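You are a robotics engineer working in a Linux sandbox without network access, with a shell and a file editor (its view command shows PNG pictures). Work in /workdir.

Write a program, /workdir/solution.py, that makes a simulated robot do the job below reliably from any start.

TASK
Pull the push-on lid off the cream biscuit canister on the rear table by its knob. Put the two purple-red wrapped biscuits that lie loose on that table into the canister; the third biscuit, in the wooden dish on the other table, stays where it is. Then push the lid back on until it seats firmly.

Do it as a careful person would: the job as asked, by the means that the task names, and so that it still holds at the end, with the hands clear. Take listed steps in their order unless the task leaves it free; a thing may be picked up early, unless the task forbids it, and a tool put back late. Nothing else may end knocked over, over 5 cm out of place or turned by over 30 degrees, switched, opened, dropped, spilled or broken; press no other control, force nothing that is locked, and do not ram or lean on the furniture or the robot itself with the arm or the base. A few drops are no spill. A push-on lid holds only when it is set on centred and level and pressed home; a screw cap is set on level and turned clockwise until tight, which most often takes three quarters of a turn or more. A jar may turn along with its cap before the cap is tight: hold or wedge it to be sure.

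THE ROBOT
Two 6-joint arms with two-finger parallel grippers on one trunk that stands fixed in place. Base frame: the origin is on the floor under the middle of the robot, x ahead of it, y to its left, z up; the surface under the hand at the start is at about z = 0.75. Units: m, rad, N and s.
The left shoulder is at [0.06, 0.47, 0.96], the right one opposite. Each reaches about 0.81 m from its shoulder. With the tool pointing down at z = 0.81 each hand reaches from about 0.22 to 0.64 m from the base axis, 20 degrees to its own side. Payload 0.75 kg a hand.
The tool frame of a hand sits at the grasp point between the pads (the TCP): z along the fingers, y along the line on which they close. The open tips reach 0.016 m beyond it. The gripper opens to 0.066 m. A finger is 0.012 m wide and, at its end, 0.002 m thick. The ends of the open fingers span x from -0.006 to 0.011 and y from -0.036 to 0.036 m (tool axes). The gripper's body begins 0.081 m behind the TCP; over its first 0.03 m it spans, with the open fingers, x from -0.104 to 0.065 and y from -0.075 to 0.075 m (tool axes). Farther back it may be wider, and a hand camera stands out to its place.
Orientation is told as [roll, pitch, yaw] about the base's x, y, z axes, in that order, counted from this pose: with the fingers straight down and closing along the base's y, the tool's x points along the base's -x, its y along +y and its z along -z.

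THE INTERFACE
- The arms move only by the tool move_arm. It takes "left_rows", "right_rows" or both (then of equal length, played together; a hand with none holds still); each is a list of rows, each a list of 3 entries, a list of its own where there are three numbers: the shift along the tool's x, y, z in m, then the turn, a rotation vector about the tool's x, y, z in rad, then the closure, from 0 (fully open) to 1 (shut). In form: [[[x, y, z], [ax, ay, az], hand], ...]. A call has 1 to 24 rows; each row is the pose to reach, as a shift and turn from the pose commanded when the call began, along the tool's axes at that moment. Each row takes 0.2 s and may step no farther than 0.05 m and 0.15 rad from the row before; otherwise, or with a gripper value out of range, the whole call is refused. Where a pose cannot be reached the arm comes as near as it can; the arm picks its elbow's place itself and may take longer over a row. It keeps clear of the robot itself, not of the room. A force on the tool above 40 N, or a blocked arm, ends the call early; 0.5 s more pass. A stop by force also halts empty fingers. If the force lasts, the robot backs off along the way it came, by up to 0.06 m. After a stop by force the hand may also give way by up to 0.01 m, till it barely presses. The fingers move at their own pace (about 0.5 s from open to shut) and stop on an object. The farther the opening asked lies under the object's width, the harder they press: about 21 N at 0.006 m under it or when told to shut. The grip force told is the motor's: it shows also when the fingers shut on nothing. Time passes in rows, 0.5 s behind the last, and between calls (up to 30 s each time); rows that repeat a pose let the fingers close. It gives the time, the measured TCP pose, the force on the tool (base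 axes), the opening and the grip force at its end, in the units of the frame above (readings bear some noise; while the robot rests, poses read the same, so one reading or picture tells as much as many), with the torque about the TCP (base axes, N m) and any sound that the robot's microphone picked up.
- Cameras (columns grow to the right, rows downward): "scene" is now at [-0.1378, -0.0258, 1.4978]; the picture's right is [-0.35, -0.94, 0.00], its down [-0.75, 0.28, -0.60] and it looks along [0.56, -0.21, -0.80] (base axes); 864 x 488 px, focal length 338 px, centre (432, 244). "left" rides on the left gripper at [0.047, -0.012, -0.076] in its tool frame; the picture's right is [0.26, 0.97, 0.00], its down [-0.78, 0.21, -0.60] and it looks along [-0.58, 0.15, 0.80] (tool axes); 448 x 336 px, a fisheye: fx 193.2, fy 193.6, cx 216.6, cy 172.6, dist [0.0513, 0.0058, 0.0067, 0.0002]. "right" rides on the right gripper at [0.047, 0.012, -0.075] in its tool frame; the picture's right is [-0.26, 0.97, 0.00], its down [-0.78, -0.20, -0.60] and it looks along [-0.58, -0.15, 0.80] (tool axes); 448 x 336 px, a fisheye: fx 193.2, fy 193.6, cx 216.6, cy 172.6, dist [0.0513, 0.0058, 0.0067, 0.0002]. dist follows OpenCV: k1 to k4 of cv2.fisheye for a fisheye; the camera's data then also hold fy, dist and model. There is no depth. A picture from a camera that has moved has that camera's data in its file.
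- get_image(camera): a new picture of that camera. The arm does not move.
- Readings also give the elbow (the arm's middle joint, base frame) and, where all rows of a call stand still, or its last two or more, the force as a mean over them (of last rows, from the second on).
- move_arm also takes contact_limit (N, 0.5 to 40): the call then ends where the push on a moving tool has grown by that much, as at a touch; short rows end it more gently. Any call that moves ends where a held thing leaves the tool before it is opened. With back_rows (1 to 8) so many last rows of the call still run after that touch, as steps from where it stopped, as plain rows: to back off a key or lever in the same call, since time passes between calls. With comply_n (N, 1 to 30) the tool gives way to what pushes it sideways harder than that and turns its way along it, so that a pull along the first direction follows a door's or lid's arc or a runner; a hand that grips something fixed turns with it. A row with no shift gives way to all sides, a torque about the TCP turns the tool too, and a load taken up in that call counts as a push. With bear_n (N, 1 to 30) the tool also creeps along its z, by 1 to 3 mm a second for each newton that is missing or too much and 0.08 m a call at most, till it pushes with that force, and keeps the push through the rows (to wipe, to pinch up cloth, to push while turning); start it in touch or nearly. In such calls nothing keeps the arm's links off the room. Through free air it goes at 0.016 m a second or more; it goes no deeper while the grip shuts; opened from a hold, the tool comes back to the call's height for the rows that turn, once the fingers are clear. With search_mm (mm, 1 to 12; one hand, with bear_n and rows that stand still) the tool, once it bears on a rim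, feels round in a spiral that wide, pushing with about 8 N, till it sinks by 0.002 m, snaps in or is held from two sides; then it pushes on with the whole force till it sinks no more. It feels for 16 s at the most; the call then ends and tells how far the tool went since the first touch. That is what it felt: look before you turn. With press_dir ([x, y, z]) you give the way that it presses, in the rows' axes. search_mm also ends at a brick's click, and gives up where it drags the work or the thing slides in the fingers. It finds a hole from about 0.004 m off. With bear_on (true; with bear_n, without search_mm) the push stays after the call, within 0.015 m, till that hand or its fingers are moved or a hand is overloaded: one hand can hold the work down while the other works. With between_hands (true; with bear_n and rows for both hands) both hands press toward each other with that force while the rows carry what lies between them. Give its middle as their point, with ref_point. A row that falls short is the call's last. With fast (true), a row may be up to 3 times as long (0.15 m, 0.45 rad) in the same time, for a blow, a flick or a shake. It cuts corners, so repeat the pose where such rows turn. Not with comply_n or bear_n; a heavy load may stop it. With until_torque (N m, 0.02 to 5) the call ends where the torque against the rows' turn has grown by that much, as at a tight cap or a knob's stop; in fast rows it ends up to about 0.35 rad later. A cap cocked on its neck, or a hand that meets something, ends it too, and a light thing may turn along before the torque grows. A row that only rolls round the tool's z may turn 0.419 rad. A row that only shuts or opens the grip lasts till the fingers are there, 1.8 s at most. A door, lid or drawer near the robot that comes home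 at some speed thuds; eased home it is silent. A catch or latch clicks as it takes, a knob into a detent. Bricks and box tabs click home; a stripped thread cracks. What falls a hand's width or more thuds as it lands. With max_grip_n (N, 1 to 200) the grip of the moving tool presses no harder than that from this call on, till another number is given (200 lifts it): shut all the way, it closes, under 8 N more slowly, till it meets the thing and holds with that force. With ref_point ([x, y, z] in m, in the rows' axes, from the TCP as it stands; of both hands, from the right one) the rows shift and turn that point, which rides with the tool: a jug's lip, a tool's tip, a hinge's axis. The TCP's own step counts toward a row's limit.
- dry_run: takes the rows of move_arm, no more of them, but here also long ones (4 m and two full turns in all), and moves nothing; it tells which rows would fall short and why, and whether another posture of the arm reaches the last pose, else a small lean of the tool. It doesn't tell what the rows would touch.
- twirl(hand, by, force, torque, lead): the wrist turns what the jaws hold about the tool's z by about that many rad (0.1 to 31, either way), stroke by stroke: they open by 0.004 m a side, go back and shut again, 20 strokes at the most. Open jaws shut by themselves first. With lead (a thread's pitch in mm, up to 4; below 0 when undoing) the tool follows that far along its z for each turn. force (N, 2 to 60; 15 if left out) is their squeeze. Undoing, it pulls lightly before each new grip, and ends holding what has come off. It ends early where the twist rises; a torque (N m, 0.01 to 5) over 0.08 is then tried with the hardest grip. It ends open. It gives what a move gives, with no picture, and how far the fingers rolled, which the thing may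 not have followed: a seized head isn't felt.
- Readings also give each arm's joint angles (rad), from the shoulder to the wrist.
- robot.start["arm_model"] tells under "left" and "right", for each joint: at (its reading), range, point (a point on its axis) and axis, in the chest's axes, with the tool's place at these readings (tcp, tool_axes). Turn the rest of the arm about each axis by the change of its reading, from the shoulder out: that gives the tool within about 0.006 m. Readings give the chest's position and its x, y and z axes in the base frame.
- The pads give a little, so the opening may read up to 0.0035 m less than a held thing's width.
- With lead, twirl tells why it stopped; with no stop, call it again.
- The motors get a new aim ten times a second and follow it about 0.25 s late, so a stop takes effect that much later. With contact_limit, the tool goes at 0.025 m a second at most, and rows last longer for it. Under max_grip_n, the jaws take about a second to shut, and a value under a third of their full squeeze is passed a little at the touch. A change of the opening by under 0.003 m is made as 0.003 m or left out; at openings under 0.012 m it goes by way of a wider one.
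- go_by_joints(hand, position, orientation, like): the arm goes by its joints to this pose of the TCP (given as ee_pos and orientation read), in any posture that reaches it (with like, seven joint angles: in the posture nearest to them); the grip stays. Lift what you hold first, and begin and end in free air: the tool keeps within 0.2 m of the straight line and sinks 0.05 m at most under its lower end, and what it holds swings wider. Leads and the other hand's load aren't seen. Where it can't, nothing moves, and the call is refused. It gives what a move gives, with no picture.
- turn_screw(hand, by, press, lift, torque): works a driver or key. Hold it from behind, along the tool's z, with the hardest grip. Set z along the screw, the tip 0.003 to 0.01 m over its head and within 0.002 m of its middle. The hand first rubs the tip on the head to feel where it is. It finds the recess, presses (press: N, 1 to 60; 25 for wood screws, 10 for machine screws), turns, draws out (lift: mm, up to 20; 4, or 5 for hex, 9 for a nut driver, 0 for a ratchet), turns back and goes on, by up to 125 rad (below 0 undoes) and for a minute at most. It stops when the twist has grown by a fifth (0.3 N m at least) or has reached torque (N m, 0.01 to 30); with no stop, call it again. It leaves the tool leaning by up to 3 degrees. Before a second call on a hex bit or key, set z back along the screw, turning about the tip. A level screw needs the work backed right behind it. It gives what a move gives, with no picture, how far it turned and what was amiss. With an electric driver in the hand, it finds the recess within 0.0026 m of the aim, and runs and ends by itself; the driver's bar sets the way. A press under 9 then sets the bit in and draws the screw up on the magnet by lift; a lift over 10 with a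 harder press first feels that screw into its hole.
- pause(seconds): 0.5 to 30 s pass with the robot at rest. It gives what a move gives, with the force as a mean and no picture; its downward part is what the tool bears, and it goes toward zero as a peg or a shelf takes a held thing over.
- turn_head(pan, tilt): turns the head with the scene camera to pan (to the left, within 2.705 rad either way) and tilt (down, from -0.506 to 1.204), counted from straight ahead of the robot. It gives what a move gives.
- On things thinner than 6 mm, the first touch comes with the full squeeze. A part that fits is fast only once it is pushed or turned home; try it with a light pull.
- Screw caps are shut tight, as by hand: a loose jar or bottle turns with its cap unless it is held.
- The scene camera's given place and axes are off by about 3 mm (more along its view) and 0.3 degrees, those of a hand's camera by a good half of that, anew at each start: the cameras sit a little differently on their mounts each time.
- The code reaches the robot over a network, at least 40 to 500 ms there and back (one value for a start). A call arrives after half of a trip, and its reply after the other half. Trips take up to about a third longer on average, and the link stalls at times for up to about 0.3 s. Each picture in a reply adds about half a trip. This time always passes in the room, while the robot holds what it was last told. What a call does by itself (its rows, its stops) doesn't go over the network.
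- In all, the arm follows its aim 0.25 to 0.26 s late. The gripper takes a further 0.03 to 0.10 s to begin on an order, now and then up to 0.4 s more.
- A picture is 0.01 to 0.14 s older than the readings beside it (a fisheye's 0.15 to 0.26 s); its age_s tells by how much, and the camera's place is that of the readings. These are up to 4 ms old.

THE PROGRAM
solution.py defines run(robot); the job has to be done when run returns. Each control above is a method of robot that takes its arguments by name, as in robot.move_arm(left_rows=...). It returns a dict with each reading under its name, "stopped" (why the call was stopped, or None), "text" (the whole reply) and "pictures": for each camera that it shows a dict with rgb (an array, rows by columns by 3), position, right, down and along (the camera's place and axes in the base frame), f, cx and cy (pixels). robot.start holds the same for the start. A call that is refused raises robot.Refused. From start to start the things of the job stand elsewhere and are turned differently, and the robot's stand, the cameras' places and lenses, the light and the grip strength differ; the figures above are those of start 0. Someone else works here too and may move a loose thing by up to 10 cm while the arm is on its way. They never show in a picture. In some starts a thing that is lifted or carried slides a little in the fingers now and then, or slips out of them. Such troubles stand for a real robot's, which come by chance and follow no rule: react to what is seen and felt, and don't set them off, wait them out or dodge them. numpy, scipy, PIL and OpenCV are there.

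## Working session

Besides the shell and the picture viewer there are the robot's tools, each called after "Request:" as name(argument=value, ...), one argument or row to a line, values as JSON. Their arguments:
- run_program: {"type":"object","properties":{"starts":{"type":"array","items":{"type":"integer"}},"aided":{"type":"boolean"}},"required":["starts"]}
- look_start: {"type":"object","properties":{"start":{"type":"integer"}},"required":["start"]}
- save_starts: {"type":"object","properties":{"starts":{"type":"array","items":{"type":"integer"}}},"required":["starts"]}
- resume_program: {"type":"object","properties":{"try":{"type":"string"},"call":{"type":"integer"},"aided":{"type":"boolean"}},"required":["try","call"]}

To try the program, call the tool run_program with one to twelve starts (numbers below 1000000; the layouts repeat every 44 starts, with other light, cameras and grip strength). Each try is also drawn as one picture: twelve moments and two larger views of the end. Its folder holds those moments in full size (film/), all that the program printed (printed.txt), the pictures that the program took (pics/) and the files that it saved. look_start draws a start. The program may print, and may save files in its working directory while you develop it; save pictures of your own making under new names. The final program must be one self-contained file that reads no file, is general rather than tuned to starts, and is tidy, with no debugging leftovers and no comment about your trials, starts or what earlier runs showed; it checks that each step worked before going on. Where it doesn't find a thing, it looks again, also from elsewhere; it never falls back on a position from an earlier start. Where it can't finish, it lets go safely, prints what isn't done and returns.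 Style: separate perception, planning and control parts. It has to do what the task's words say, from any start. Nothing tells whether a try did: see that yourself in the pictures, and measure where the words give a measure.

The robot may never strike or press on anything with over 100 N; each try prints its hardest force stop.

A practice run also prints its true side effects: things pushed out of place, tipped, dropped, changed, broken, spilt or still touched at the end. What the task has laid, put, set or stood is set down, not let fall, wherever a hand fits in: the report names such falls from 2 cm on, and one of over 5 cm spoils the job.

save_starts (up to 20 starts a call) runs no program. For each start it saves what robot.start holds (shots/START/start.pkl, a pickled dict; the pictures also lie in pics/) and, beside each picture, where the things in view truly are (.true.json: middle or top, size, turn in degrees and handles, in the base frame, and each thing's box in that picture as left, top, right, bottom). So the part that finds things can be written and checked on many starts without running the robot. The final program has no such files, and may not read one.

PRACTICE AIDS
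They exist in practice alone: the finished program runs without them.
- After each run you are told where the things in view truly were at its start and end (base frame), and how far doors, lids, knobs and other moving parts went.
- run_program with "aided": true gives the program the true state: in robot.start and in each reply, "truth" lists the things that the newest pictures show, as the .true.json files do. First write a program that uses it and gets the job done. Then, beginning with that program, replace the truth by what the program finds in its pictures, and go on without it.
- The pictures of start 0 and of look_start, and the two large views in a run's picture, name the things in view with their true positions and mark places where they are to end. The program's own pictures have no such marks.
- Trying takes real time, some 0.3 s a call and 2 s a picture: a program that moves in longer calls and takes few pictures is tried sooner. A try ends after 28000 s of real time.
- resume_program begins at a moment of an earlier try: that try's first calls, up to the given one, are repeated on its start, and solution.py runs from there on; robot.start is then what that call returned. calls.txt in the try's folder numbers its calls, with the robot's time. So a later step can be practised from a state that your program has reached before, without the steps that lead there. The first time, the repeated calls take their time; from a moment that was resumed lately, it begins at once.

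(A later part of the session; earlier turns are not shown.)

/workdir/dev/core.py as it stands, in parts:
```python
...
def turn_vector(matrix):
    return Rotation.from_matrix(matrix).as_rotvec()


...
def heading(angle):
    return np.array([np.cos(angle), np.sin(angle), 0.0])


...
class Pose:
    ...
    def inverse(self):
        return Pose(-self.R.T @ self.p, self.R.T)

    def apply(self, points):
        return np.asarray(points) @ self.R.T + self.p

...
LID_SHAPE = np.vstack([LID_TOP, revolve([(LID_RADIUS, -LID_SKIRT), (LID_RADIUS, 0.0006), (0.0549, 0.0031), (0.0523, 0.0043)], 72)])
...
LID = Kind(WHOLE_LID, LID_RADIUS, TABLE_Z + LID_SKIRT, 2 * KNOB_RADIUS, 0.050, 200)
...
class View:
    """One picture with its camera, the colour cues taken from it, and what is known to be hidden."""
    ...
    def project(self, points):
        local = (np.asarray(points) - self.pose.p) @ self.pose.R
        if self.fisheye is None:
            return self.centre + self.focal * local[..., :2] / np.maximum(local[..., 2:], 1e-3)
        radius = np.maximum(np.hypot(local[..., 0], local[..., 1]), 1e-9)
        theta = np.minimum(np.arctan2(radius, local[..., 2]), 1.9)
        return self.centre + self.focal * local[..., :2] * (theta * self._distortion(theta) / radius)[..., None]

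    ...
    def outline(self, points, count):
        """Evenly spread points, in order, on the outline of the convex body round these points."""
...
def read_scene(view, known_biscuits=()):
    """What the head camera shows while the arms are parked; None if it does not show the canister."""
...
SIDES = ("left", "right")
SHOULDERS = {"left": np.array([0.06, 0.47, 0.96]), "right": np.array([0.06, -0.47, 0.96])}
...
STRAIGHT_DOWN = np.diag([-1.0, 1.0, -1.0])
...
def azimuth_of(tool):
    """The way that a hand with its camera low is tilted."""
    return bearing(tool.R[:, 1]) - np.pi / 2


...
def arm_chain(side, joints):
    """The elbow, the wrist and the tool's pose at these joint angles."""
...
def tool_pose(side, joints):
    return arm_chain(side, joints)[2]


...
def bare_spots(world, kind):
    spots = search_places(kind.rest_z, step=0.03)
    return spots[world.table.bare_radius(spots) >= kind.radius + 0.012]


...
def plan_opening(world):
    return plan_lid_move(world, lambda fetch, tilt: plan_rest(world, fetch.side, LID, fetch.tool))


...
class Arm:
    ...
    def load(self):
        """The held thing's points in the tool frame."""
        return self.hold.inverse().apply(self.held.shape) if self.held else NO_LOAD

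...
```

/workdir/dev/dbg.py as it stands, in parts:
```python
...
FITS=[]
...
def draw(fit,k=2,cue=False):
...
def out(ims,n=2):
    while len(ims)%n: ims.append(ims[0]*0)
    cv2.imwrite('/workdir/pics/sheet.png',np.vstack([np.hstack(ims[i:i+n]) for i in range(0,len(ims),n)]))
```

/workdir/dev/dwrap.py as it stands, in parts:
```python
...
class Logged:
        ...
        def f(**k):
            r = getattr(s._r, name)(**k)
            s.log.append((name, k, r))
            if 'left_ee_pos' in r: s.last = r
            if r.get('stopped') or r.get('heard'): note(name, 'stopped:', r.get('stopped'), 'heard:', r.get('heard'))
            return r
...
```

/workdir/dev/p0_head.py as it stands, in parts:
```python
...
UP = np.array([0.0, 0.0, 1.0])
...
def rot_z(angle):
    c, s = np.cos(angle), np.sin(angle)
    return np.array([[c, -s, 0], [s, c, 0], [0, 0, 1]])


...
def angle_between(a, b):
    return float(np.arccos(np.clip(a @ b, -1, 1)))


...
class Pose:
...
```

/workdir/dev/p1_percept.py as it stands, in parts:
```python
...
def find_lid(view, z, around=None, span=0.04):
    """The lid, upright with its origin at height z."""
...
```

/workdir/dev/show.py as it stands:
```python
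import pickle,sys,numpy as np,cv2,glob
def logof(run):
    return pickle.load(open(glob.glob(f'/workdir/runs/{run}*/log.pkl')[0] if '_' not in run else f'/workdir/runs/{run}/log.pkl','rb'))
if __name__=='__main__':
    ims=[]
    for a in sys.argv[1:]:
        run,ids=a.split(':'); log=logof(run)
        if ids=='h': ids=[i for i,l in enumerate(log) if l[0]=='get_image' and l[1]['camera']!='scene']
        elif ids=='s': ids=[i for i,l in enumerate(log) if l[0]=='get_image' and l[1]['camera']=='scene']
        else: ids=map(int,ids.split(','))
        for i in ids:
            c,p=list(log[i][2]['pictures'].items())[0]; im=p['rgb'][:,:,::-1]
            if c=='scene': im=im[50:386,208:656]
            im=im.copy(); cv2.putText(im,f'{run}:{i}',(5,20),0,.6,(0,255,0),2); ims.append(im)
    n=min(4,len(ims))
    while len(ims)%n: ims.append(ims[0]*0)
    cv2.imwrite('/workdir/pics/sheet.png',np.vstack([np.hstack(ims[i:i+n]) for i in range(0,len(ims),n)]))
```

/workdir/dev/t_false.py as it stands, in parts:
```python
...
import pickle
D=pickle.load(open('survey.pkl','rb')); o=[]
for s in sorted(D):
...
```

View /workdir/pics/sheet.png

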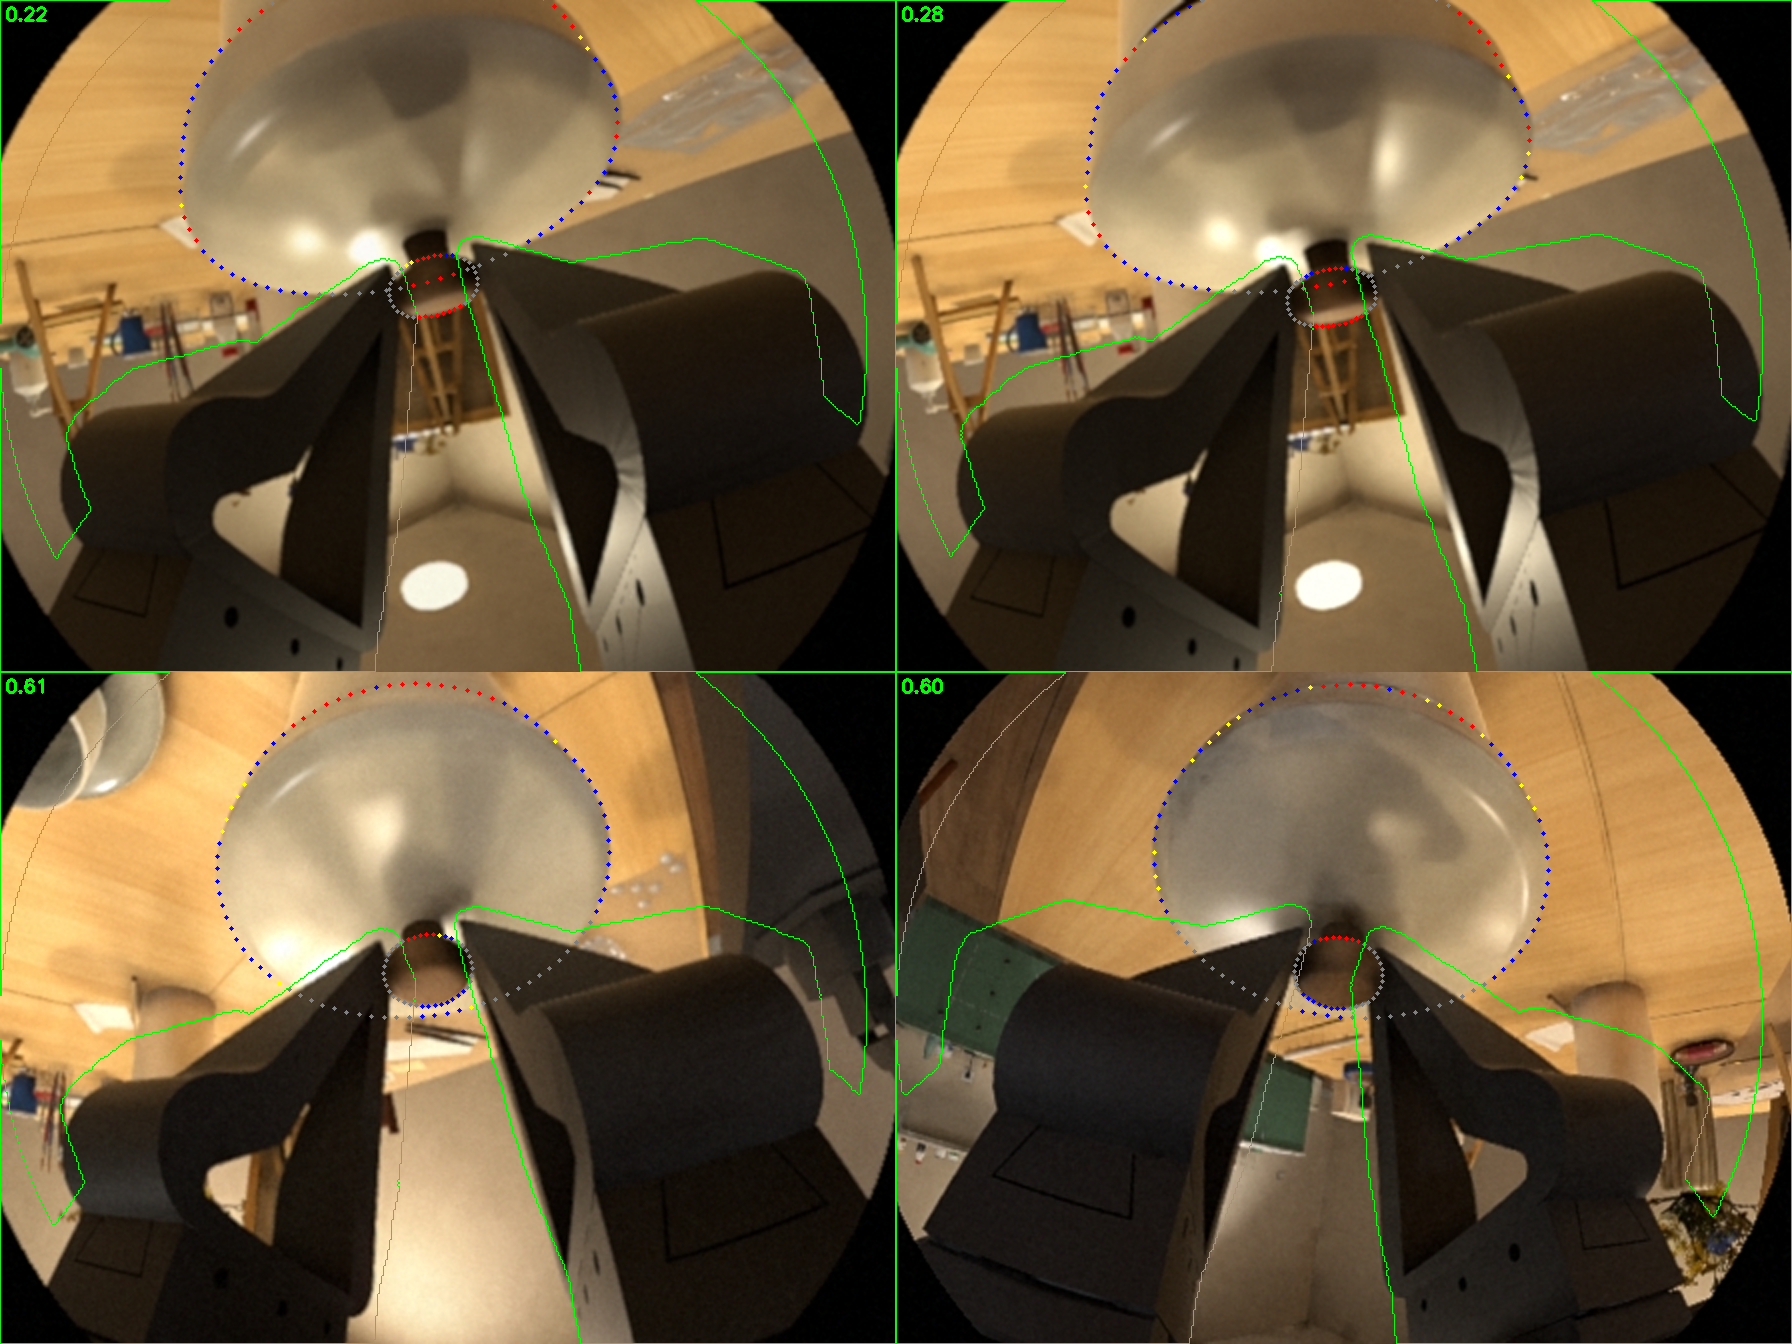

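```bash
cd /workdir/dev && cat > t_lag.py <<'E'
import pickle,glob,sys
from core import *
np.set_printoptions(precision=1,suppress=True,linewidth=200)
def show(run,a,b):
    print(run)
    for l in pickle.load(open(f'../runs/{run}/lags.pkl','rb')):
        if a<=l['i']<=b: print(l['i'],l['side'][0],int(l['free']),l['n'],'dq',(l['target']-l['start'])*1e3,'qerr',(l['meas']-l['target'])*1e3,'err',l['err']*1e3,'F',l['wrench'][:3])
if __name__=='__main__':
    show('019_start1',20,29); show('019_start0',84,91); show('019_start2',72,77)
    log=pickle.load(open('../runs/019_start1/log.pkl','rb'))
    for i in (27,28,29): print(np.array(log[i][2]['right_ee_pos'])*1e3,log[i][2]['right_wrist_force'],log[i][1]['right_rows'][-1])
E
python t_lag.py
```

```text
019_start1
20 r 1 11 dq [-689.4 -772.5 1041.9 -390.2  -68.9 1177.8] qerr [  2.3 -10.1   3.2  -0.5   2.7  -1.5] err [-1.7 -0.   2.1] F [12.   5.2  3.8]
21 r 1 8 dq [  -2.3  379.9  276.7 -344.  -568.5  473.1] qerr [-2.6 21.6 -7.  -8.5 -5.4  9.2] err [ 1.3 -0.4 -5. ] F [3.3 2.  5.7]
22 r 0 1 dq [  2.6  -5.2   9.9 -14.7  -8.9  17.4] qerr [-0.   6.7  2.1  2.9  0.8 -0.3] err [-2.1 -0.6 -2.6] F [10.8  4.6 -7.7]
23 r 0 1 dq [  0.   10.    0.5 -27.4 -14.7  28.2] qerr [ 0.7  5.9  5.2 -1.1  3.2  6.5] err [-3.3 -1.4 -2.8] F [3.5 1.3 6. ]
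24 r 0 1 dq [ -0.7  11.   -2.9 -24.8 -16.7  22.7] qerr [-1.6  2.9  2.8  1.4 -2.3 -6.1] err [-1.4 -0.6 -1.5] F [-6.9 -1.2  5. ]
25 r 0 1 dq [  1.6  14.3  -0.8 -28.7 -10.8  36.7] qerr [-1.7  4.3 -0.2  6.3 -0.  -7.4] err [-1.  -0.5 -1.5] F [-6.7 -2.9  4.9]
26 r 0 1 dq [  1.7  13.    1.8 -35.  -12.6  39.4] qerr [0.4 2.2 1.8 0.6 2.1 1.5] err [-1.4 -0.6 -1. ] F [2.6 0.9 8.1]
27 r 0 1 dq [ -0.4  15.3  -0.5 -30.9 -14.3  32. ] qerr [  2.7 -10.9   0.5  15.6  13.5 -13.8] err [-1.  -0.5  3.1] F [-13.3  -1.3  22.9]
019_start0
85 r 1 4 dq [ 111.3  259.8 -463.5  -44.8  138.5  183.2] qerr [ -0.4   9.5 -17.3  -4.    9.    5.2] err [ 1.6  1.  -0. ] F [-13.2 -21.4  -7.5]
86 r 0 3 dq [  0.4 -10.4  69.    9.8 -57.1 -22.1] qerr [  2.8  -1.2   7.9   1.2 -10.    1.1] err [-1.2  1.1 -1.5] F [16.2 22.6  2.9]
87 r 0 3 dq [ -2.8   3.6  38.    5.3 -35.7 -17.9] qerr [-0.4 -1.7 -3.9  0.7  1.2  0.3] err [0.4 0.4 2.4] F [3.  6.4 6.7]
88 r 0 3 dq [  0.4   7.   44.8   6.5 -45.  -17. ] qerr [-0.6 -5.3  2.6  1.3 -1.4  2.5] err [-0.  -0.3  2.3] F [4.1 4.9 5.1]
89 r 0 3 dq [  0.6  13.3  33.9   6.5 -40.6 -19.3] qerr [ -0.5 -11.    6.1   1.3  -4.7   0.6] err [-0.  -0.4  4.6] F [-0.6 -2.   4.2]
90 r 0 4 dq [  0.5  21.5  26.4   7.2 -35.7 -17.5] qerr [ 0.1 -7.9 -1.4  0.3 -0.7  2.8] err [0.3 0.6 5.2] F [1.3 2.4 5.2]
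019_start2
73 l 1 5 dq [ 143.4  396.1 -669.8  -49.5  215.7  291.1] qerr [ -1.1  -2.4   6.4  -2.   -9.4 -10.7] err [-0.7 -1.4 -0.4] F [-14.6  26.   -8.2]
74 l 0 3 dq [  1.1  -6.8  60.8  11.  -42.3 -17. ] qerr [ 0.8  3.1 -5.8 -1.9  7.   4.1] err [ 0.1  0.6 -0.5] F [ 14.4 -24.6   4.9]
75 l 0 3 dq [ -0.8  -6.3  61.7  11.6 -53.9 -30.3] qerr [  0.4   3.7 -17.6  -0.4  15.2   6.1] err [0.6 0.4 3.2] F [ 11.9 -21.    3.8]
76 l 0 4 dq [ -0.4  -2.3  65.1  10.7 -58.4 -31.3] qerr [  0.9  -1.1 -17.1  -1.4  15.    7.7] err [0.8 0.4 6. ] F [ 10.3 -18.6   4. ]
[ 378.4 -430.   795.4] [-13.3, -1.3, 22.9] [[4.591910490558959e-05, 0.001957463821015873, 0.0041748301712180025], [-0.004075535386356698, -0.0031571887127190158, 0.002686317605258431], 1.0]
[ 379.6 -430.   795.3] [-4.5, -2.4, 1.1] [[0.0026607917809534642, -0.0012177534362660114, 0.004854841556431233], [0.0024876474937070825, 0.0014416819926144262, -0.00047684395980364874], 1.0]
[ 379.6 -430.   795.4] [5.4, 0.5, -4.8] [[-0.002766408043048063, 0.0016544867387666279, -0.004012689393266156], [-0.009263661590008566, -0.005816888120053369, 0.007123675051384278], 1.0]
```

```bash
cd /workdir/dev && python -c "import matplotlib; print(matplotlib.__version__)"; cat > t_lag2.py <<'E'
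import pickle,glob,sys
from core import *
np.set_printoptions(precision=1,suppress=True,linewidth=200)
W,H=440,300
ims=[]
for run in ('019_start0','019_start1','019_start2','019_start3'):
    L=[l for l in pickle.load(open(f'../runs/{run}/lags.pkl','rb')) if l['wrench'][2]<11]
    for side in SIDES:
      for j in (1,2):
        im=np.full((H,W,3),255,np.uint8); cv2.line(im,(0,H//2-50),(W,H//2-50),(200,200,200))
        for l in L:
            if l['side']!=side: continue
            q=l['meas']; e,w,t=arm_chain(side,q); u,f,h=np.diff([SHOULDERS[side],e,w,t.p],axis=0)@heading(q[0])
            x=(1.35*u+f+.4*h)/.8 if j==1 else q[2]/2.6
            d=l['meas'][j]-l['start'][j]
            if abs(d)<.004: continue
            lag=(l['cmd']-q)[j]
            cv2.circle(im,(int(x*W),int(H//2-50-lag*3000)),3 if abs(d)>.03 else 2,(0,0,255) if l['way'][j]>0 else (255,0,0),-1)
        cv2.putText(im,f'{run} {side} j{j}',(5,15),0,.5,(0,0,0)); cv2.rectangle(im,(0,0),(W,H),(0,0,0)); ims.append(im)
cv2.imwrite('/workdir/pics/sheet.png',np.vstack([np.hstack(ims[i:i+4]) for i in range(0,16,4)]))
E
python t_lag2.py
```

```text
Traceback (most recent call last):
  File "<string>", line 1, in <module>
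    import matplotlib; print(matplotlib.__version__)
    ^^^^^^^^^^^^^^^^^
ModuleNotFoundError: No module named 'matplotlib'
```

View /workdir/pics/sheet.png

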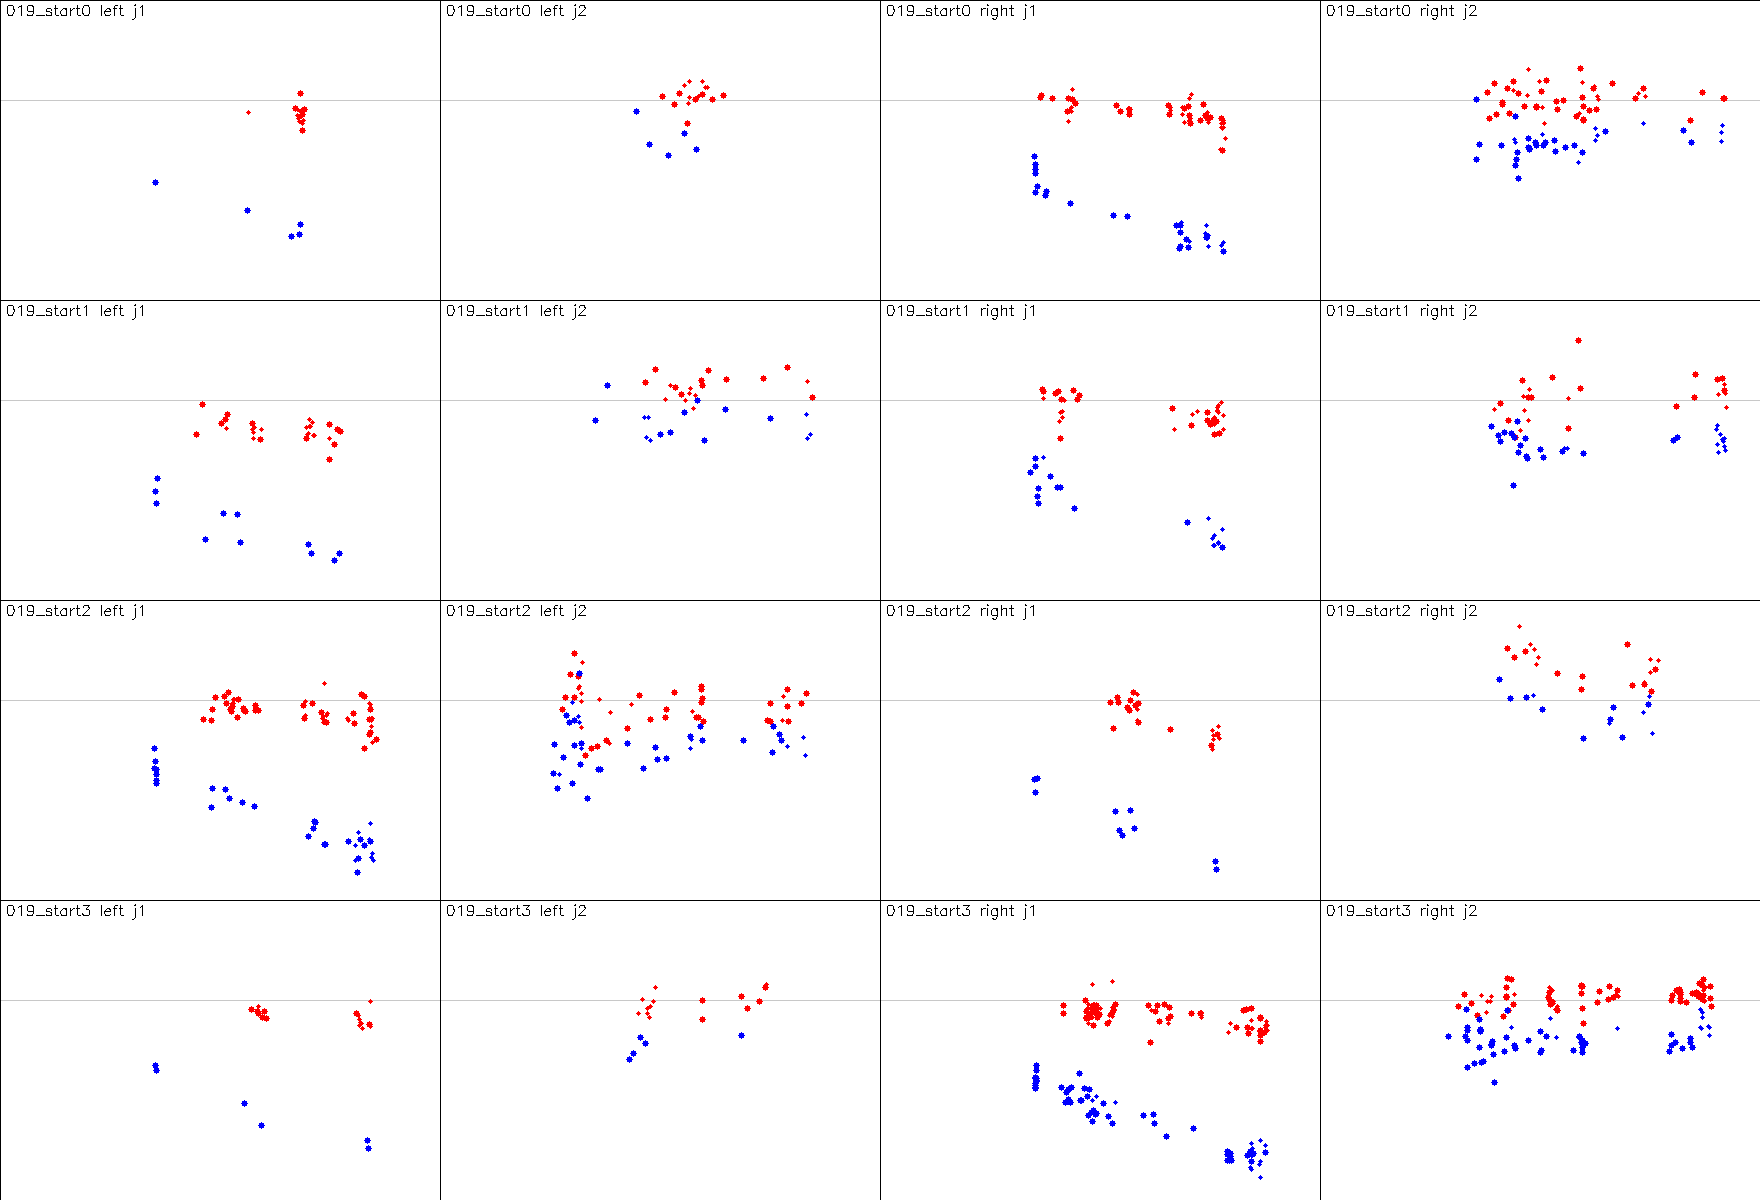

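```bash
cd /workdir/dev && cat > t_lag3.py <<'E'
import pickle,glob,sys
from core import *
np.set_printoptions(precision=2,suppress=True,linewidth=200)
X=[]
for run in sorted(glob.glob('../runs/01[89]_start*')):
    for l in pickle.load(open(f'{run}/lags.pkl','rb')):
        if l['wrench'][2]>11: continue
        side=l['side']; q=l['meas']; e,w,t=arm_chain(side,q); a=np.diff([SHOULDERS[side],e,w,t.p],axis=0)@heading(q[0])
        X.append((l['cmd']-q,l['way'],a,np.abs(l['meas']-l['start']),q,run[-10:]+side,l['i'],l['n']))
lag,way,A,d,Q=(np.array([x[k] for x in X]) for k in range(5))
res=np.zeros_like(lag)
for j in range(6):
    g={1:1.35*A[:,0]+A[:,1]+.4*A[:,2],2:A[:,1]+.4*A[:,2],4:A[:,2]}.get(j,np.abs(A.sum(1)))
    M=np.c_[np.ones(len(g)),g,way[:,j],way[:,j]*np.abs(g)]; ok=d[:,j]>.004
    c=np.linalg.lstsq(M[ok],lag[ok,j],rcond=None)[0]; res[:,j]=lag[:,j]-M@c
    print(j,c*1e3,'sd',res[ok,j].std()*1e3,ok.sum())
ok=(d[:,[1,2,4]]>.004).all(1); print(np.corrcoef(res[ok].T))
D=[]
for x,r in zip(X,res):
    side='left' if x[5].endswith('left') else 'right'
    a,b=tool_pose(side,x[4]),tool_pose(side,x[4]+r); D.append(np.r_[b.p-a.p,turn_vector(b.R@a.R.T)]*1e3)
D=np.array(D); print('cart sd',D[ok].std(0))
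same=np.array([X[i][5]==X[i-1][5] and X[i][6]-X[i-1][6]==1 for i in range(1,len(X))])&ok[1:]&ok[:-1]
print('autocorr',[np.corrcoef(D[1:,k][same],D[:-1,k][same])[0,1].round(2) for k in range(6)])
for x,r,dd in zip(X,res,D):
    if x[5]=='019_start2left' and 60<x[6]<100: print(x[6],x[7],x[4],(r*1e3).round(),dd.round(1))
E
python t_lag3.py
```

```text
0 [-0.95  1.89  2.42 -0.26] sd 3.0143264439264703 390
1 [ -1.87 -42.61   7.1   21.68] sd 3.997461897275487 906
2 [ -0.21 -18.18   5.08   6.24] sd 6.084475124840216 833
3 [ 0.54 -0.54  3.37 -2.39] sd 5.740306822356926 805
4 [ -0.51 -12.09   2.99   5.66] sd 4.793439848254418 934
5 [-2.97  6.1   2.72 -1.3 ] sd 6.217754512023127 848
[[ 1.   -0.06  0.   -0.36 -0.04  0.39]
 [-0.06  1.   -0.64  0.12  0.4   0.01]
 [ 0.   -0.64  1.    0.06 -0.78 -0.16]
 [-0.36  0.12  0.06  1.   -0.05 -0.78]
 [-0.04  0.4  -0.78 -0.05  1.    0.12]
 [ 0.39  0.01 -0.16 -0.78  0.12  1.  ]]
cart sd [1.12 0.95 1.66 3.19 3.57 3.33]
autocorr [np.float64(0.59), np.float64(0.45), np.float64(0.59), np.float64(0.36), np.float64(0.6), np.float64(0.44)]
62 3 [-0.51  0.4   2.05 -0.67  0.68  1.81] [  0.  -2.  -5.   5.   6. -14.] [ 1.1 -0.5  1.7  0.6  3.   7.1]
64 2 [-0.51  0.44  2.02 -0.64  0.68  1.78] [-1.  1. -4.  4.  4. -9.] [ 0.1 -0.4  0.1  2.1  3.6  3. ]
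65 1 [-0.52  0.44  2.02 -0.64  0.67  1.78] [-1.  0. -7. -1.  4. -5.] [ 1.2 -1.9  1.4 -3.2  0.6  2.4]
66 4 [-0.52  0.49  2.02 -0.67  0.64  1.81] [ 1.  0. -5. -9. -1.  8.] [ 2.3 -1.8  1.2 -7.8 -5.4  1. ]
68 4 [-0.52  0.42  2.01 -0.61  0.71  1.73] [-0.  3. -1. -3.  1. -1.] [-0.3 -0.4 -0.8 -0.9  4.3  2.8]
69 8 [-0.52  0.09  1.79 -0.41  1.19  1.4 ] [-4.  5. -1. -3. -1. -0.] [-0.8 -2.1 -1.6 -1.   4.5 -2.3]
70 9 [-1.2   0.38  1.29  0.49  1.11  2.13] [ 1.  4. -6.  5.  3.  4.] [ 1.5 -0.4  0.3  4.7 -5.4 -2.1]
71 1 [-1.2   0.39  1.33  0.51  1.05  2.12] [-1.  6. -7.  4.  4. -2.] [ 0.5 -1.  -0.5  2.5 -2.8  1.9]
73 5 [-1.06  0.78  0.67  0.46  1.26  2.4 ] [ -0.   6. -11.   1.   9.   7.] [ 0.3  0.   0.2  5.9 -0.7 -1.6]
74 3 [-1.05  0.78  0.73  0.47  1.22  2.38] [-1. 12. -4.  7.  2. -2.] [ 0.8 -0.3 -5.8 10.7 -1.4  1.8]
75 3 [-1.05  0.78  0.77  0.48  1.18  2.36] [ 0. 12.  8.  6. -7. -4.] [ 0.8  0.3 -9.4 12.3  2.2  0.6]
76 4 [-1.05  0.77  0.82  0.49  1.14  2.33] [ 0. 16.  7.  7. -6. -6.] [  0.8   0.5 -12.1  15.6   3.7   1.5]
78 4 [-1.06  0.7   0.77  0.47  1.27  2.4 ] [ 2. -2.  6. -3. -8.  3.] [ 0.8 -0.1 -0.5 -2.8  0.2 -4.3]
80 22 [-0.   -0.25  1.54 -0.    1.6   0.  ] [ 2.  0.  2. -2. -4.  2.] [ 0.7  0.2 -0.7 -1.8 -1.8 -0.3]
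82 13 [-0.97  0.03  1.95  0.53  0.98 -1.32] [ 3. -0. -2.  5.  1. -1.] [ 1.9  0.8  1.3  0.8 -5.3  2.5]
83 8 [-0.96  0.39  2.13  0.92  0.56 -1.85] [ 1. -0. -4. -2.  1.  7.] [ 1.  -1.1  0.9 -0.3 -1.4 -3.8]
84 1 [-0.97  0.4   2.13  0.94  0.54 -1.88] [ 2.  3. -3. -9.  6. 15.] [ 0.4  1.3 -0.7  8.9  3.5 -0.8]
85 2 [-0.96  0.41  2.13  0.96  0.54 -1.89] [ 1.  3. -2. -7.  4.  8.] [ 0.2  1.  -0.8  5.4  3.1  2.3]
86 2 [-0.97  0.43  2.13  0.98  0.53 -1.92] [ 2.  4. -1. -7.  4. 10.] [-0.1  1.9 -1.6  8.8  4.4  1.2]
87 2 [-0.96  0.44  2.13  1.    0.52 -1.93] [ 1.  4. -2.  0.  2.  2.] [ 0.5  0.4 -0.9  3.9  0.4 -0.2]
91 8 [-0.97  0.03  1.96  0.54  0.95 -1.34] [ 1.  4. -5. -0.  2.  5.] [ 1.  -0.6 -0.1  3.   0.4 -2.5]
92 13 [-0.   -0.25  1.54  0.    1.61 -0.  ] [ 3.  2.  4. -2. -6.  6.] [ 1.3  0.6 -1.8 -0.7  0.1 -3.1]
95 15 [-1.08  0.02  2.05  0.76  0.96 -1.62] [ 4. -4.  2.  2. -0.  5.] [ 1.2  1.6  1.2  1.7 -2.6 -1.1]
97 4 [-1.08  0.2   2.17  0.95  0.77 -1.9 ] [ 3. -4. -0.  3. -0.  2.] [ 1.3  0.3  1.8 -1.5 -3.5 -1. ]
99 3 [-1.03  0.36  2.16  1.1   0.67 -2.02] [ 1.  2. -9. -6.  8.  7.] [ 1.8 -0.6  1.2  2.9 -2.6  4.1]
```

```bash
cd /workdir/dev && python - <<'E'
import pickle,glob
from core import *
np.set_printoptions(precision=1,suppress=True,linewidth=200)
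for run in sorted(glob.glob('../runs/01[89]_start*')):
    L=pickle.load(open(f'{run}/lags.pkl','rb'))
    for side in SIDES:
        F=np.array([l['wrench'][2] for l in L if l['side']==side and l['free'] and tool_pose(side,l['target']).p[2]<tool_pose(side,l['start']).p[2]-.003 and tool_pose(side,l['target']).p[2]<1.02])
        print(run[-10:],side,len(F),np.percentile(F,[5,50,90,100]))
E
grep -h "lower True" ../runs/019*/notes.txt | cut -c1-40; python - <<'E'
from t_lag import *
show('019_start3',22,33); show('019_start2',23,33); show('019_start3',142,148)
E
```

```text
018_start0 left 5 [-2.1  4.9  6.6  7. ]
018_start0 right 25 [-0.1  5.7  6.5  6.7]
018_start1 left 22 [-3.5  4.8  5.9  6.6]
018_start1 right 8 [-3.7  5.9  6.9  7.3]
018_start2 left 17 [-5.3  4.4  5.8  6. ]
018_start2 right 11 [4.  6.9 8.2 8.4]
018_start3 left 9 [-2.9  5.   5.9  6.1]
018_start3 right 24 [-1.2  2.4  6.1  6.5]
019_start0 left 5 [-2.7  5.5  6.2  6.6]
019_start0 right 25 [-1.2  5.5  6.5  7.4]
019_start1 left 12 [-4.6  5.   5.7  6.5]
019_start1 right 19 [-2.5  5.7  7.2  7.3]
019_start2 left 29 [-4.2  4.9  6.1  7.6]
019_start2 right 10 [4.5 6.5 7.5 7.5]
019_start3 left 6 [-1.9  4.8  5.7  5.9]
019_start3 right 53 [-3.1  4.9  6.3  7.1]
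 31 lower True sunk [-3.4 -1.7 19.4] bis
 91 lower True sunk [-0.2 -0.6 69.9] bis
103 lower True sunk [-3.3  0.6 22.3] bis
 29 lower True sunk [-0.2  0.5 26.9] bis
 93 lower True sunk [-2.9  1.7 21. ] bis
 33 lower True sunk [-1.9  2.9 23.9] bis
 77 lower True sunk [-0.6 -0.5 39.6] bis
 89 lower True sunk [-1.   1.5 19.5] bis
150 lower True sunk [-1.1 -2.1 16.9] bis
 32 lower True sunk [-1.7  0.4 32.9] bis
 90 lower True sunk [-0.6 -0.8 16. ] bis
192 lower True sunk [-0.4 -0.4 25.4] bis
235 lower True sunk [-4.4 -1.2 31.4] bis
278 lower True sunk [-2.6  0.2 30.8] bis
019_start3
22 r 1 15 dq [-322.8 -765.5 1100.8 -904.   357.9 1618.8] qerr [ -0.4  -8.1  -5.4  22.   -3.3 -15.9] err [-0.6  2.3  2. ] F [13.6  6.6 -1.8]
23 r 1 8 dq [   0.4  441.   183.9 -542.6 -242.4  776.7] qerr [ -1.    7.6   8.2  -2.8 -10.6  10.2] err [-3.5 -0.5 -5.3] F [3.3 2.4 4.9]
24 r 0 1 dq [  1.    9.2  -8.3 -15.9   8.6  14.8] qerr [-0.1  2.6 -2.6  4.9  1.4 -5.2] err [ 0.1 -0.2 -0.6] F [-9.1 -5.9  5.2]
25 r 0 1 dq [  0.1  14.3   2.2 -23.5  -3.1  30. ] qerr [-0.8  1.1 -1.1  4.6 -0.1 -8.9] err [-0.2 -0.4 -0.5] F [2.1 0.7 5.4]
26 r 0 1 dq [  0.8  16.    0.3 -23.1  -1.2  33.6] qerr [ 0.1  4.2 -1.1  6.8  0.  -9.4] err [-0.9 -0.4 -1.7] F [-0.3 -0.6  5. ]
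27 r 0 1 dq [ -0.1  13.    0.  -25.2  -1.   33.8] qerr [ 0.6  4.5 -0.5  3.3  1.2 -8.6] err [-0.8 -0.4 -1.6] F [-1.3  0.3  5.7]
28 r 0 1 dq [ -0.6  12.8  -0.9 -21.4  -1.9  32.7] qerr [  0.1   2.1   0.4  12.4  -1.5 -16.2] err [-1.8 -0.6 -1.7] F [-8.8 -2.9  5.9]
29 r 0 1 dq [ -0.1  15.3  -2.1 -30.3   1.1  40. ] qerr [-0.7  3.2 -5.3  3.6  1.7 -7.5] err [ 1.2  0.  -0.2] F [-8.2 -4.9  7.8]
30 r 0 1 dq [  0.7  14.4   3.3 -21.4  -1.9  31.1] qerr [-1.  -5.9 -2.1  4.2  3.9  0.5] err [ 1.4 -0.4  2.7] F [1.3 0.  9.2]
31 r 0 2 dq [  1.   23.5  -0.2 -21.6  -3.8  22.7] qerr [ -0.4 -18.6   0.8  13.    6.3 -13.6] err [ 1.4 -0.6  6.6] F [-11.3  -2.1  20.9]
019_start2
23 l 0 3 dq [  0.9   5.3 -77.7  -3.8  68.9  10.3] qerr [ 3.8  0.7 11.3 -2.4 -3.  -0.5] err [ 0.7  2.3 -4.5] F [-16.4  22.3  -6.4]
24 l 1 4 dq [  0.  -69.6 -42.7  -2.5 112.    9.1] qerr [ 2.3 -8.3 17.1 -2.7 -8.   2.2] err [-0.1  1.6 -0.7] F [ 0.3 -1.7 -7.9]
25 l 1 6 dq [ 498.5 -303.5  535.5  -73.8 -263.6   -9.5] qerr [ 3.3  0.2  2.3 -0.3 -5.5  0.8] err [ 1.2  1.3 -0.5] F [ 20.2 -10.1   3.3]
26 l 1 8 dq [  -3.3  201.7  276.6    0.3 -475.3   -0.8] qerr [-2.4  5.7  0.3  5.7  1.  -2.8] err [-1.3 -0.2 -3.3] F [ 3.2 -2.7  4.8]
27 l 0 1 dq [  2.4   3.5   2.2  -5.7 -12.7   2.8] qerr [-3.1  2.  -1.4  6.6  1.4 -2.4] err [-0.5 -0.9 -0.7] F [ 0.  -0.9  4.6]
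28 l 0 1 dq [  3.1   7.4   3.6  -6.6 -13.    2.4] qerr [-2.3  3.3 -3.6  7.6  2.3 -4.3] err [ 0.1 -0.6 -0.8] F [ 1.4 -0.8  4.1]
29 l 0 1 dq [  2.3   6.2   5.5  -7.6 -13.7   4.3] qerr [-1.9  1.4 -3.7  7.4  3.3 -3.9] err [ 0.3 -0.5  0.2] F [ 1.8 -1.6  4.8]
30 l 0 1 dq [  1.9   8.2   5.3  -7.4 -14.6   3.9] qerr [-1.5  2.4 -4.3  7.3  3.  -3.5] err [ 0.5 -0.4 -0.1] F [ 2.8 -1.   4.1]
31 l 0 1 dq [  1.5   7.4   5.7  -7.3 -14.1   3.5] qerr [-0.9 -6.  -2.1  5.4 -1.   0.6] err [ 1.7 -0.8  4.1] F [ 1.2 -1.4  8.3]
32 l 0 2 dq [  0.9  15.9   3.2  -5.4 -10.1  -0.6] qerr [-4.6 -9.6 -2.5  8.  -3.9 -2.4] err [ 2.1 -3.   6.5] F [ 1.3 -2.5  8. ]
019_start3
142 r 1 3 dq [  9.   69.5   2.6 -69.9   4.2 104.5] qerr [ 0.4  1.3  2.2  3.8 -1.7 -1. ] err [-1.4 -0.2 -1.3] F [-1.5 -2.1  4.2]
143 r 1 1 dq [-0.4 -1.3 -2.2 -3.8  1.7  1. ] qerr [  0.5   0.4 -16.4  13.    4.  -13.7] err [4.6 2.  2.6] F [-5.1 -3.7 -3.3]
144 r 1 1 dq [ -0.5  -0.4  16.4 -13.   -4.   13.7] qerr [ 1.6 -1.8 -3.6 -5.1 -3.4  4.2] err [2.1 2.2 1.2] F [10.3  6.  -8.5]
145 r 1 1 dq [-1.6  1.8  3.6  5.1  3.4 -4.2] qerr [ 1.2  0.5  3.2 -5.6 -2.6 -3.2] err [-0.7  0.5 -0.8] F [ 0.  -1.8  4.2]
146 r 0 1 dq [-1.2 13.  -4.5 -8.8  1.7 22. ] qerr [  1.2   0.3  -3.9  10.1   1.5 -12.1] err [0.3 0.5 0.2] F [-8.2 -4.3  6.1]
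```

```bash
cd /workdir/dev && cat > t_knob.py <<'E'
from dbg import *
import glob,sys
np.set_printoptions(precision=1,suppress=True,linewidth=200)
for run in sorted(glob.glob(f'../runs/{sys.argv[1]}_start*')):
    log=logof(run.split('/')[-1]); o=[]
    for i,(n,k,r) in enumerate(log):
        for side in SIDES:
            if k.get('max_grip_n') and k.get(side+'_rows') and k[side+'_rows'][-1][2]==1 and r[side+'_gripper_width']<.026:
                a=[t for t in log[i-1][2].get('truth',[]) if t['name']=='lid']; b=[t for t in r['truth'] if t['name']=='lid']
                R=Rotation.from_euler('xyz',r[side+'_orientation']).as_matrix()@STRAIGHT_DOWN; az=azimuth_of(Pose([0,0,0],R))
                if a and b: print(run[-10:],i,side[0],round(np.degrees(angle_between(R[:,2],-UP))),'z',a[0]['centre'][2],'moved',rot_z(-az)@(np.array(b[0]['centre'])-a[0]['centre'])*1e3,r[side+'_gripper_width'],log[i+2][2].get(side+'_gripper_width'))
E
python t_knob.py 019; python t_knob.py 018;  python - <<'E'
from dbg import *
log=logof('019_start3'); ims=[]
for i in (141,):
    v,t,r=load('',i,log); FITS.clear(); find_lid(v,.76,np.array([.447,-.425])); ims.append(draw(max(FITS,key=lambda f:f[2].support),2))
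v,t,r=load('',264,log); ims.append(cv2.resize(v.rgb[90:202,140:290,::-1].clip(0,160)*1.59,(896,672),interpolation=cv2.INTER_CUBIC).clip(0,255).astype(np.uint8))
out(ims,2)
E
```

```text
019_start0 20 r 25 z 0.893 moved [ 0.5 -0.9  0. ] 0.02 0.02
019_start0 158 r 25 z 0.772 moved [0.1 1.  0. ] 0.0198 0.0198
019_start1 16 r 22 z 0.893 moved [ 0.5 -0.9  0. ] 0.02 0.02
019_start1 151 r 23 z 0.772 moved [ 0.6 -0.8  0. ] 0.02 0.02
019_start2 21 l 22 z 0.893 moved [0. 0. 1.] 0.0199 0.0199
019_start2 207 l 21 z 0.772 moved [0.5 1.3 0. ] 0.0199 0.0199
019_start3 18 r 50 z 0.893 moved [0.7 0.7 0. ] 0.0198 0.0198
019_start3 147 r 45 z 0.772 moved [1.  4.9 1. ] 0.02 0.0
019_start3 172 r 45 z 0.772 moved [-0.4  5.   0. ] 0.02 0.02
019_start3 213 r 45 z 0.772 moved [-0.9  2.9  0. ] 0.0196 0.0196
019_start3 256 r 45 z 0.772 moved [0.1 2.8 0. ] 0.0198 0.0198
019_start3 300 r 45 z 0.772 moved [0.1 1.4 0. ] 0.02 0.02
018_start0 19 r 25 z 0.893 moved [0. 0. 0.] 0.02 0.02
018_start1 17 r 22 z 0.893 moved [ 0.5 -0.9 -1. ] 0.0195 0.0194
018_start2 18 l 21 z 0.893 moved [0. 0. 0.] 0.0197 0.0197
018_start3 26 r 50 z 0.893 moved [0. 0. 0.] 0.0198 0.0198
```

View /workdir/pics/sheet.png

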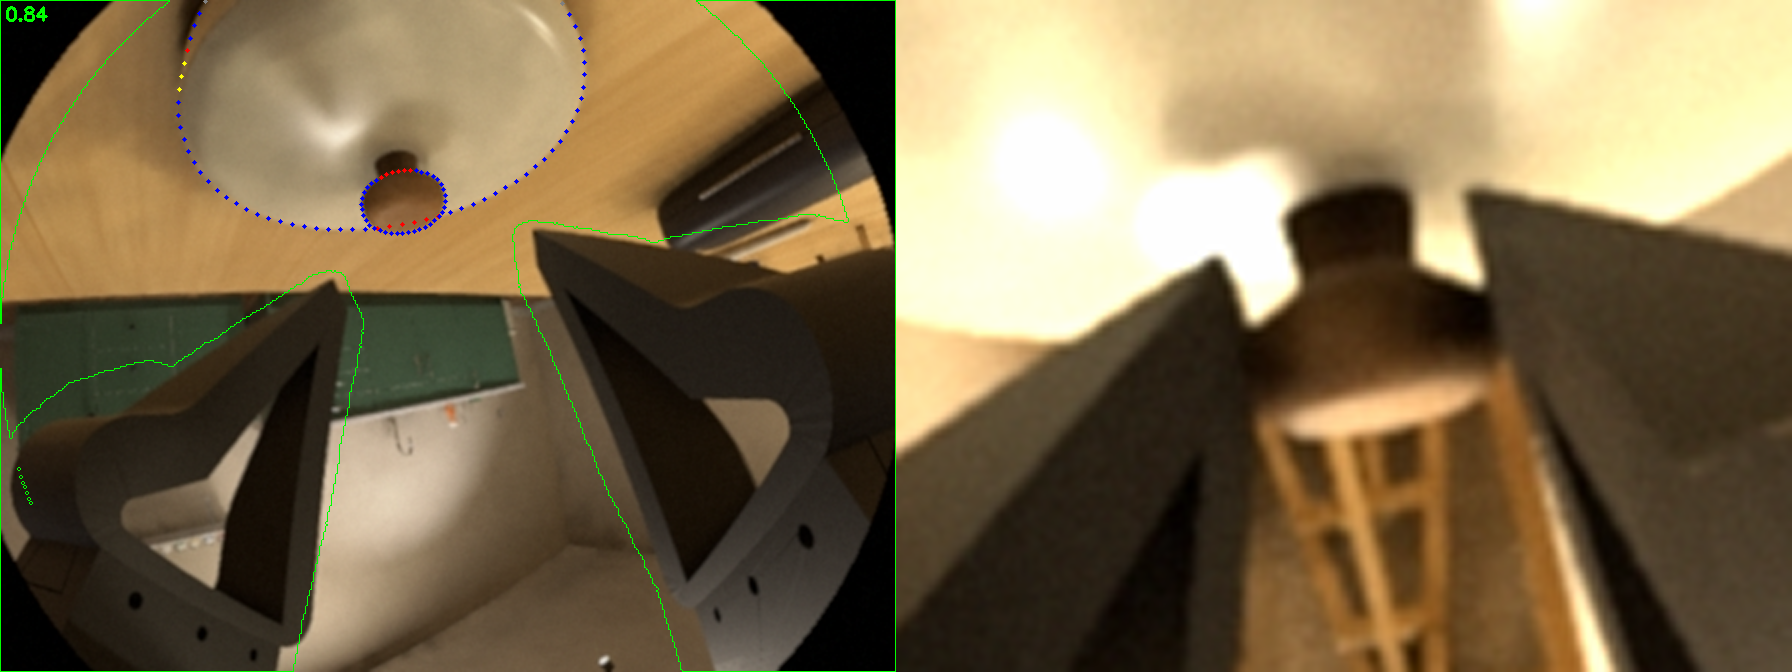

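```bash
cd /workdir/dev && cat > t_map.py <<'E'
import pickle,sys
from core import *
D=pickle.load(open('survey.pkl','rb')); ims=[]
for s in map(int,sys.argv[1].split(',')):
    pic,th=D[s]; v=View(pic); W=read_scene(v); im=pic['rgb'][:,:,::-1].copy()
    im=cv2.resize(im,None,fx=2,fy=2)
    for p in bare_spots(W,LID): cv2.circle(im,tuple((v.project(p*[1,1,0]+[0,0,.75])*2).astype(int).tolist()),2,(255,0,0),-1)
    m=plan_opening(W); L=m.leave.tool@m.fetch.tool.inverse()
    cv2.polylines(im,[(v.project(v.outline(L.apply(LID_SHAPE),40))*2).astype(np.int32)],True,(0,255,0),1)
    cv2.putText(im,str(s),(460,200),0,.8,(0,255,0),2); ims.append(im[160:640,440:1340])
cv2.imwrite('/workdir/pics/sheet.png',np.vstack([np.hstack(ims[i:i+2]) for i in range(0,len(ims),2)]))
E
python t_map.py 8,30,7,27,6,22; python - <<'E'
import pickle
D=pickle.load(open('survey.pkl','rb'))
print({t['name'] for s in D for t in D[s][1]})
E
```

```text
{'plastic wrapping film', 'biscuit canister', 'lid', 'glasses case lid', 'wrapped biscuit', 'glasses case', 'saucer', 'silk tulip', 'coffee cup'}
```

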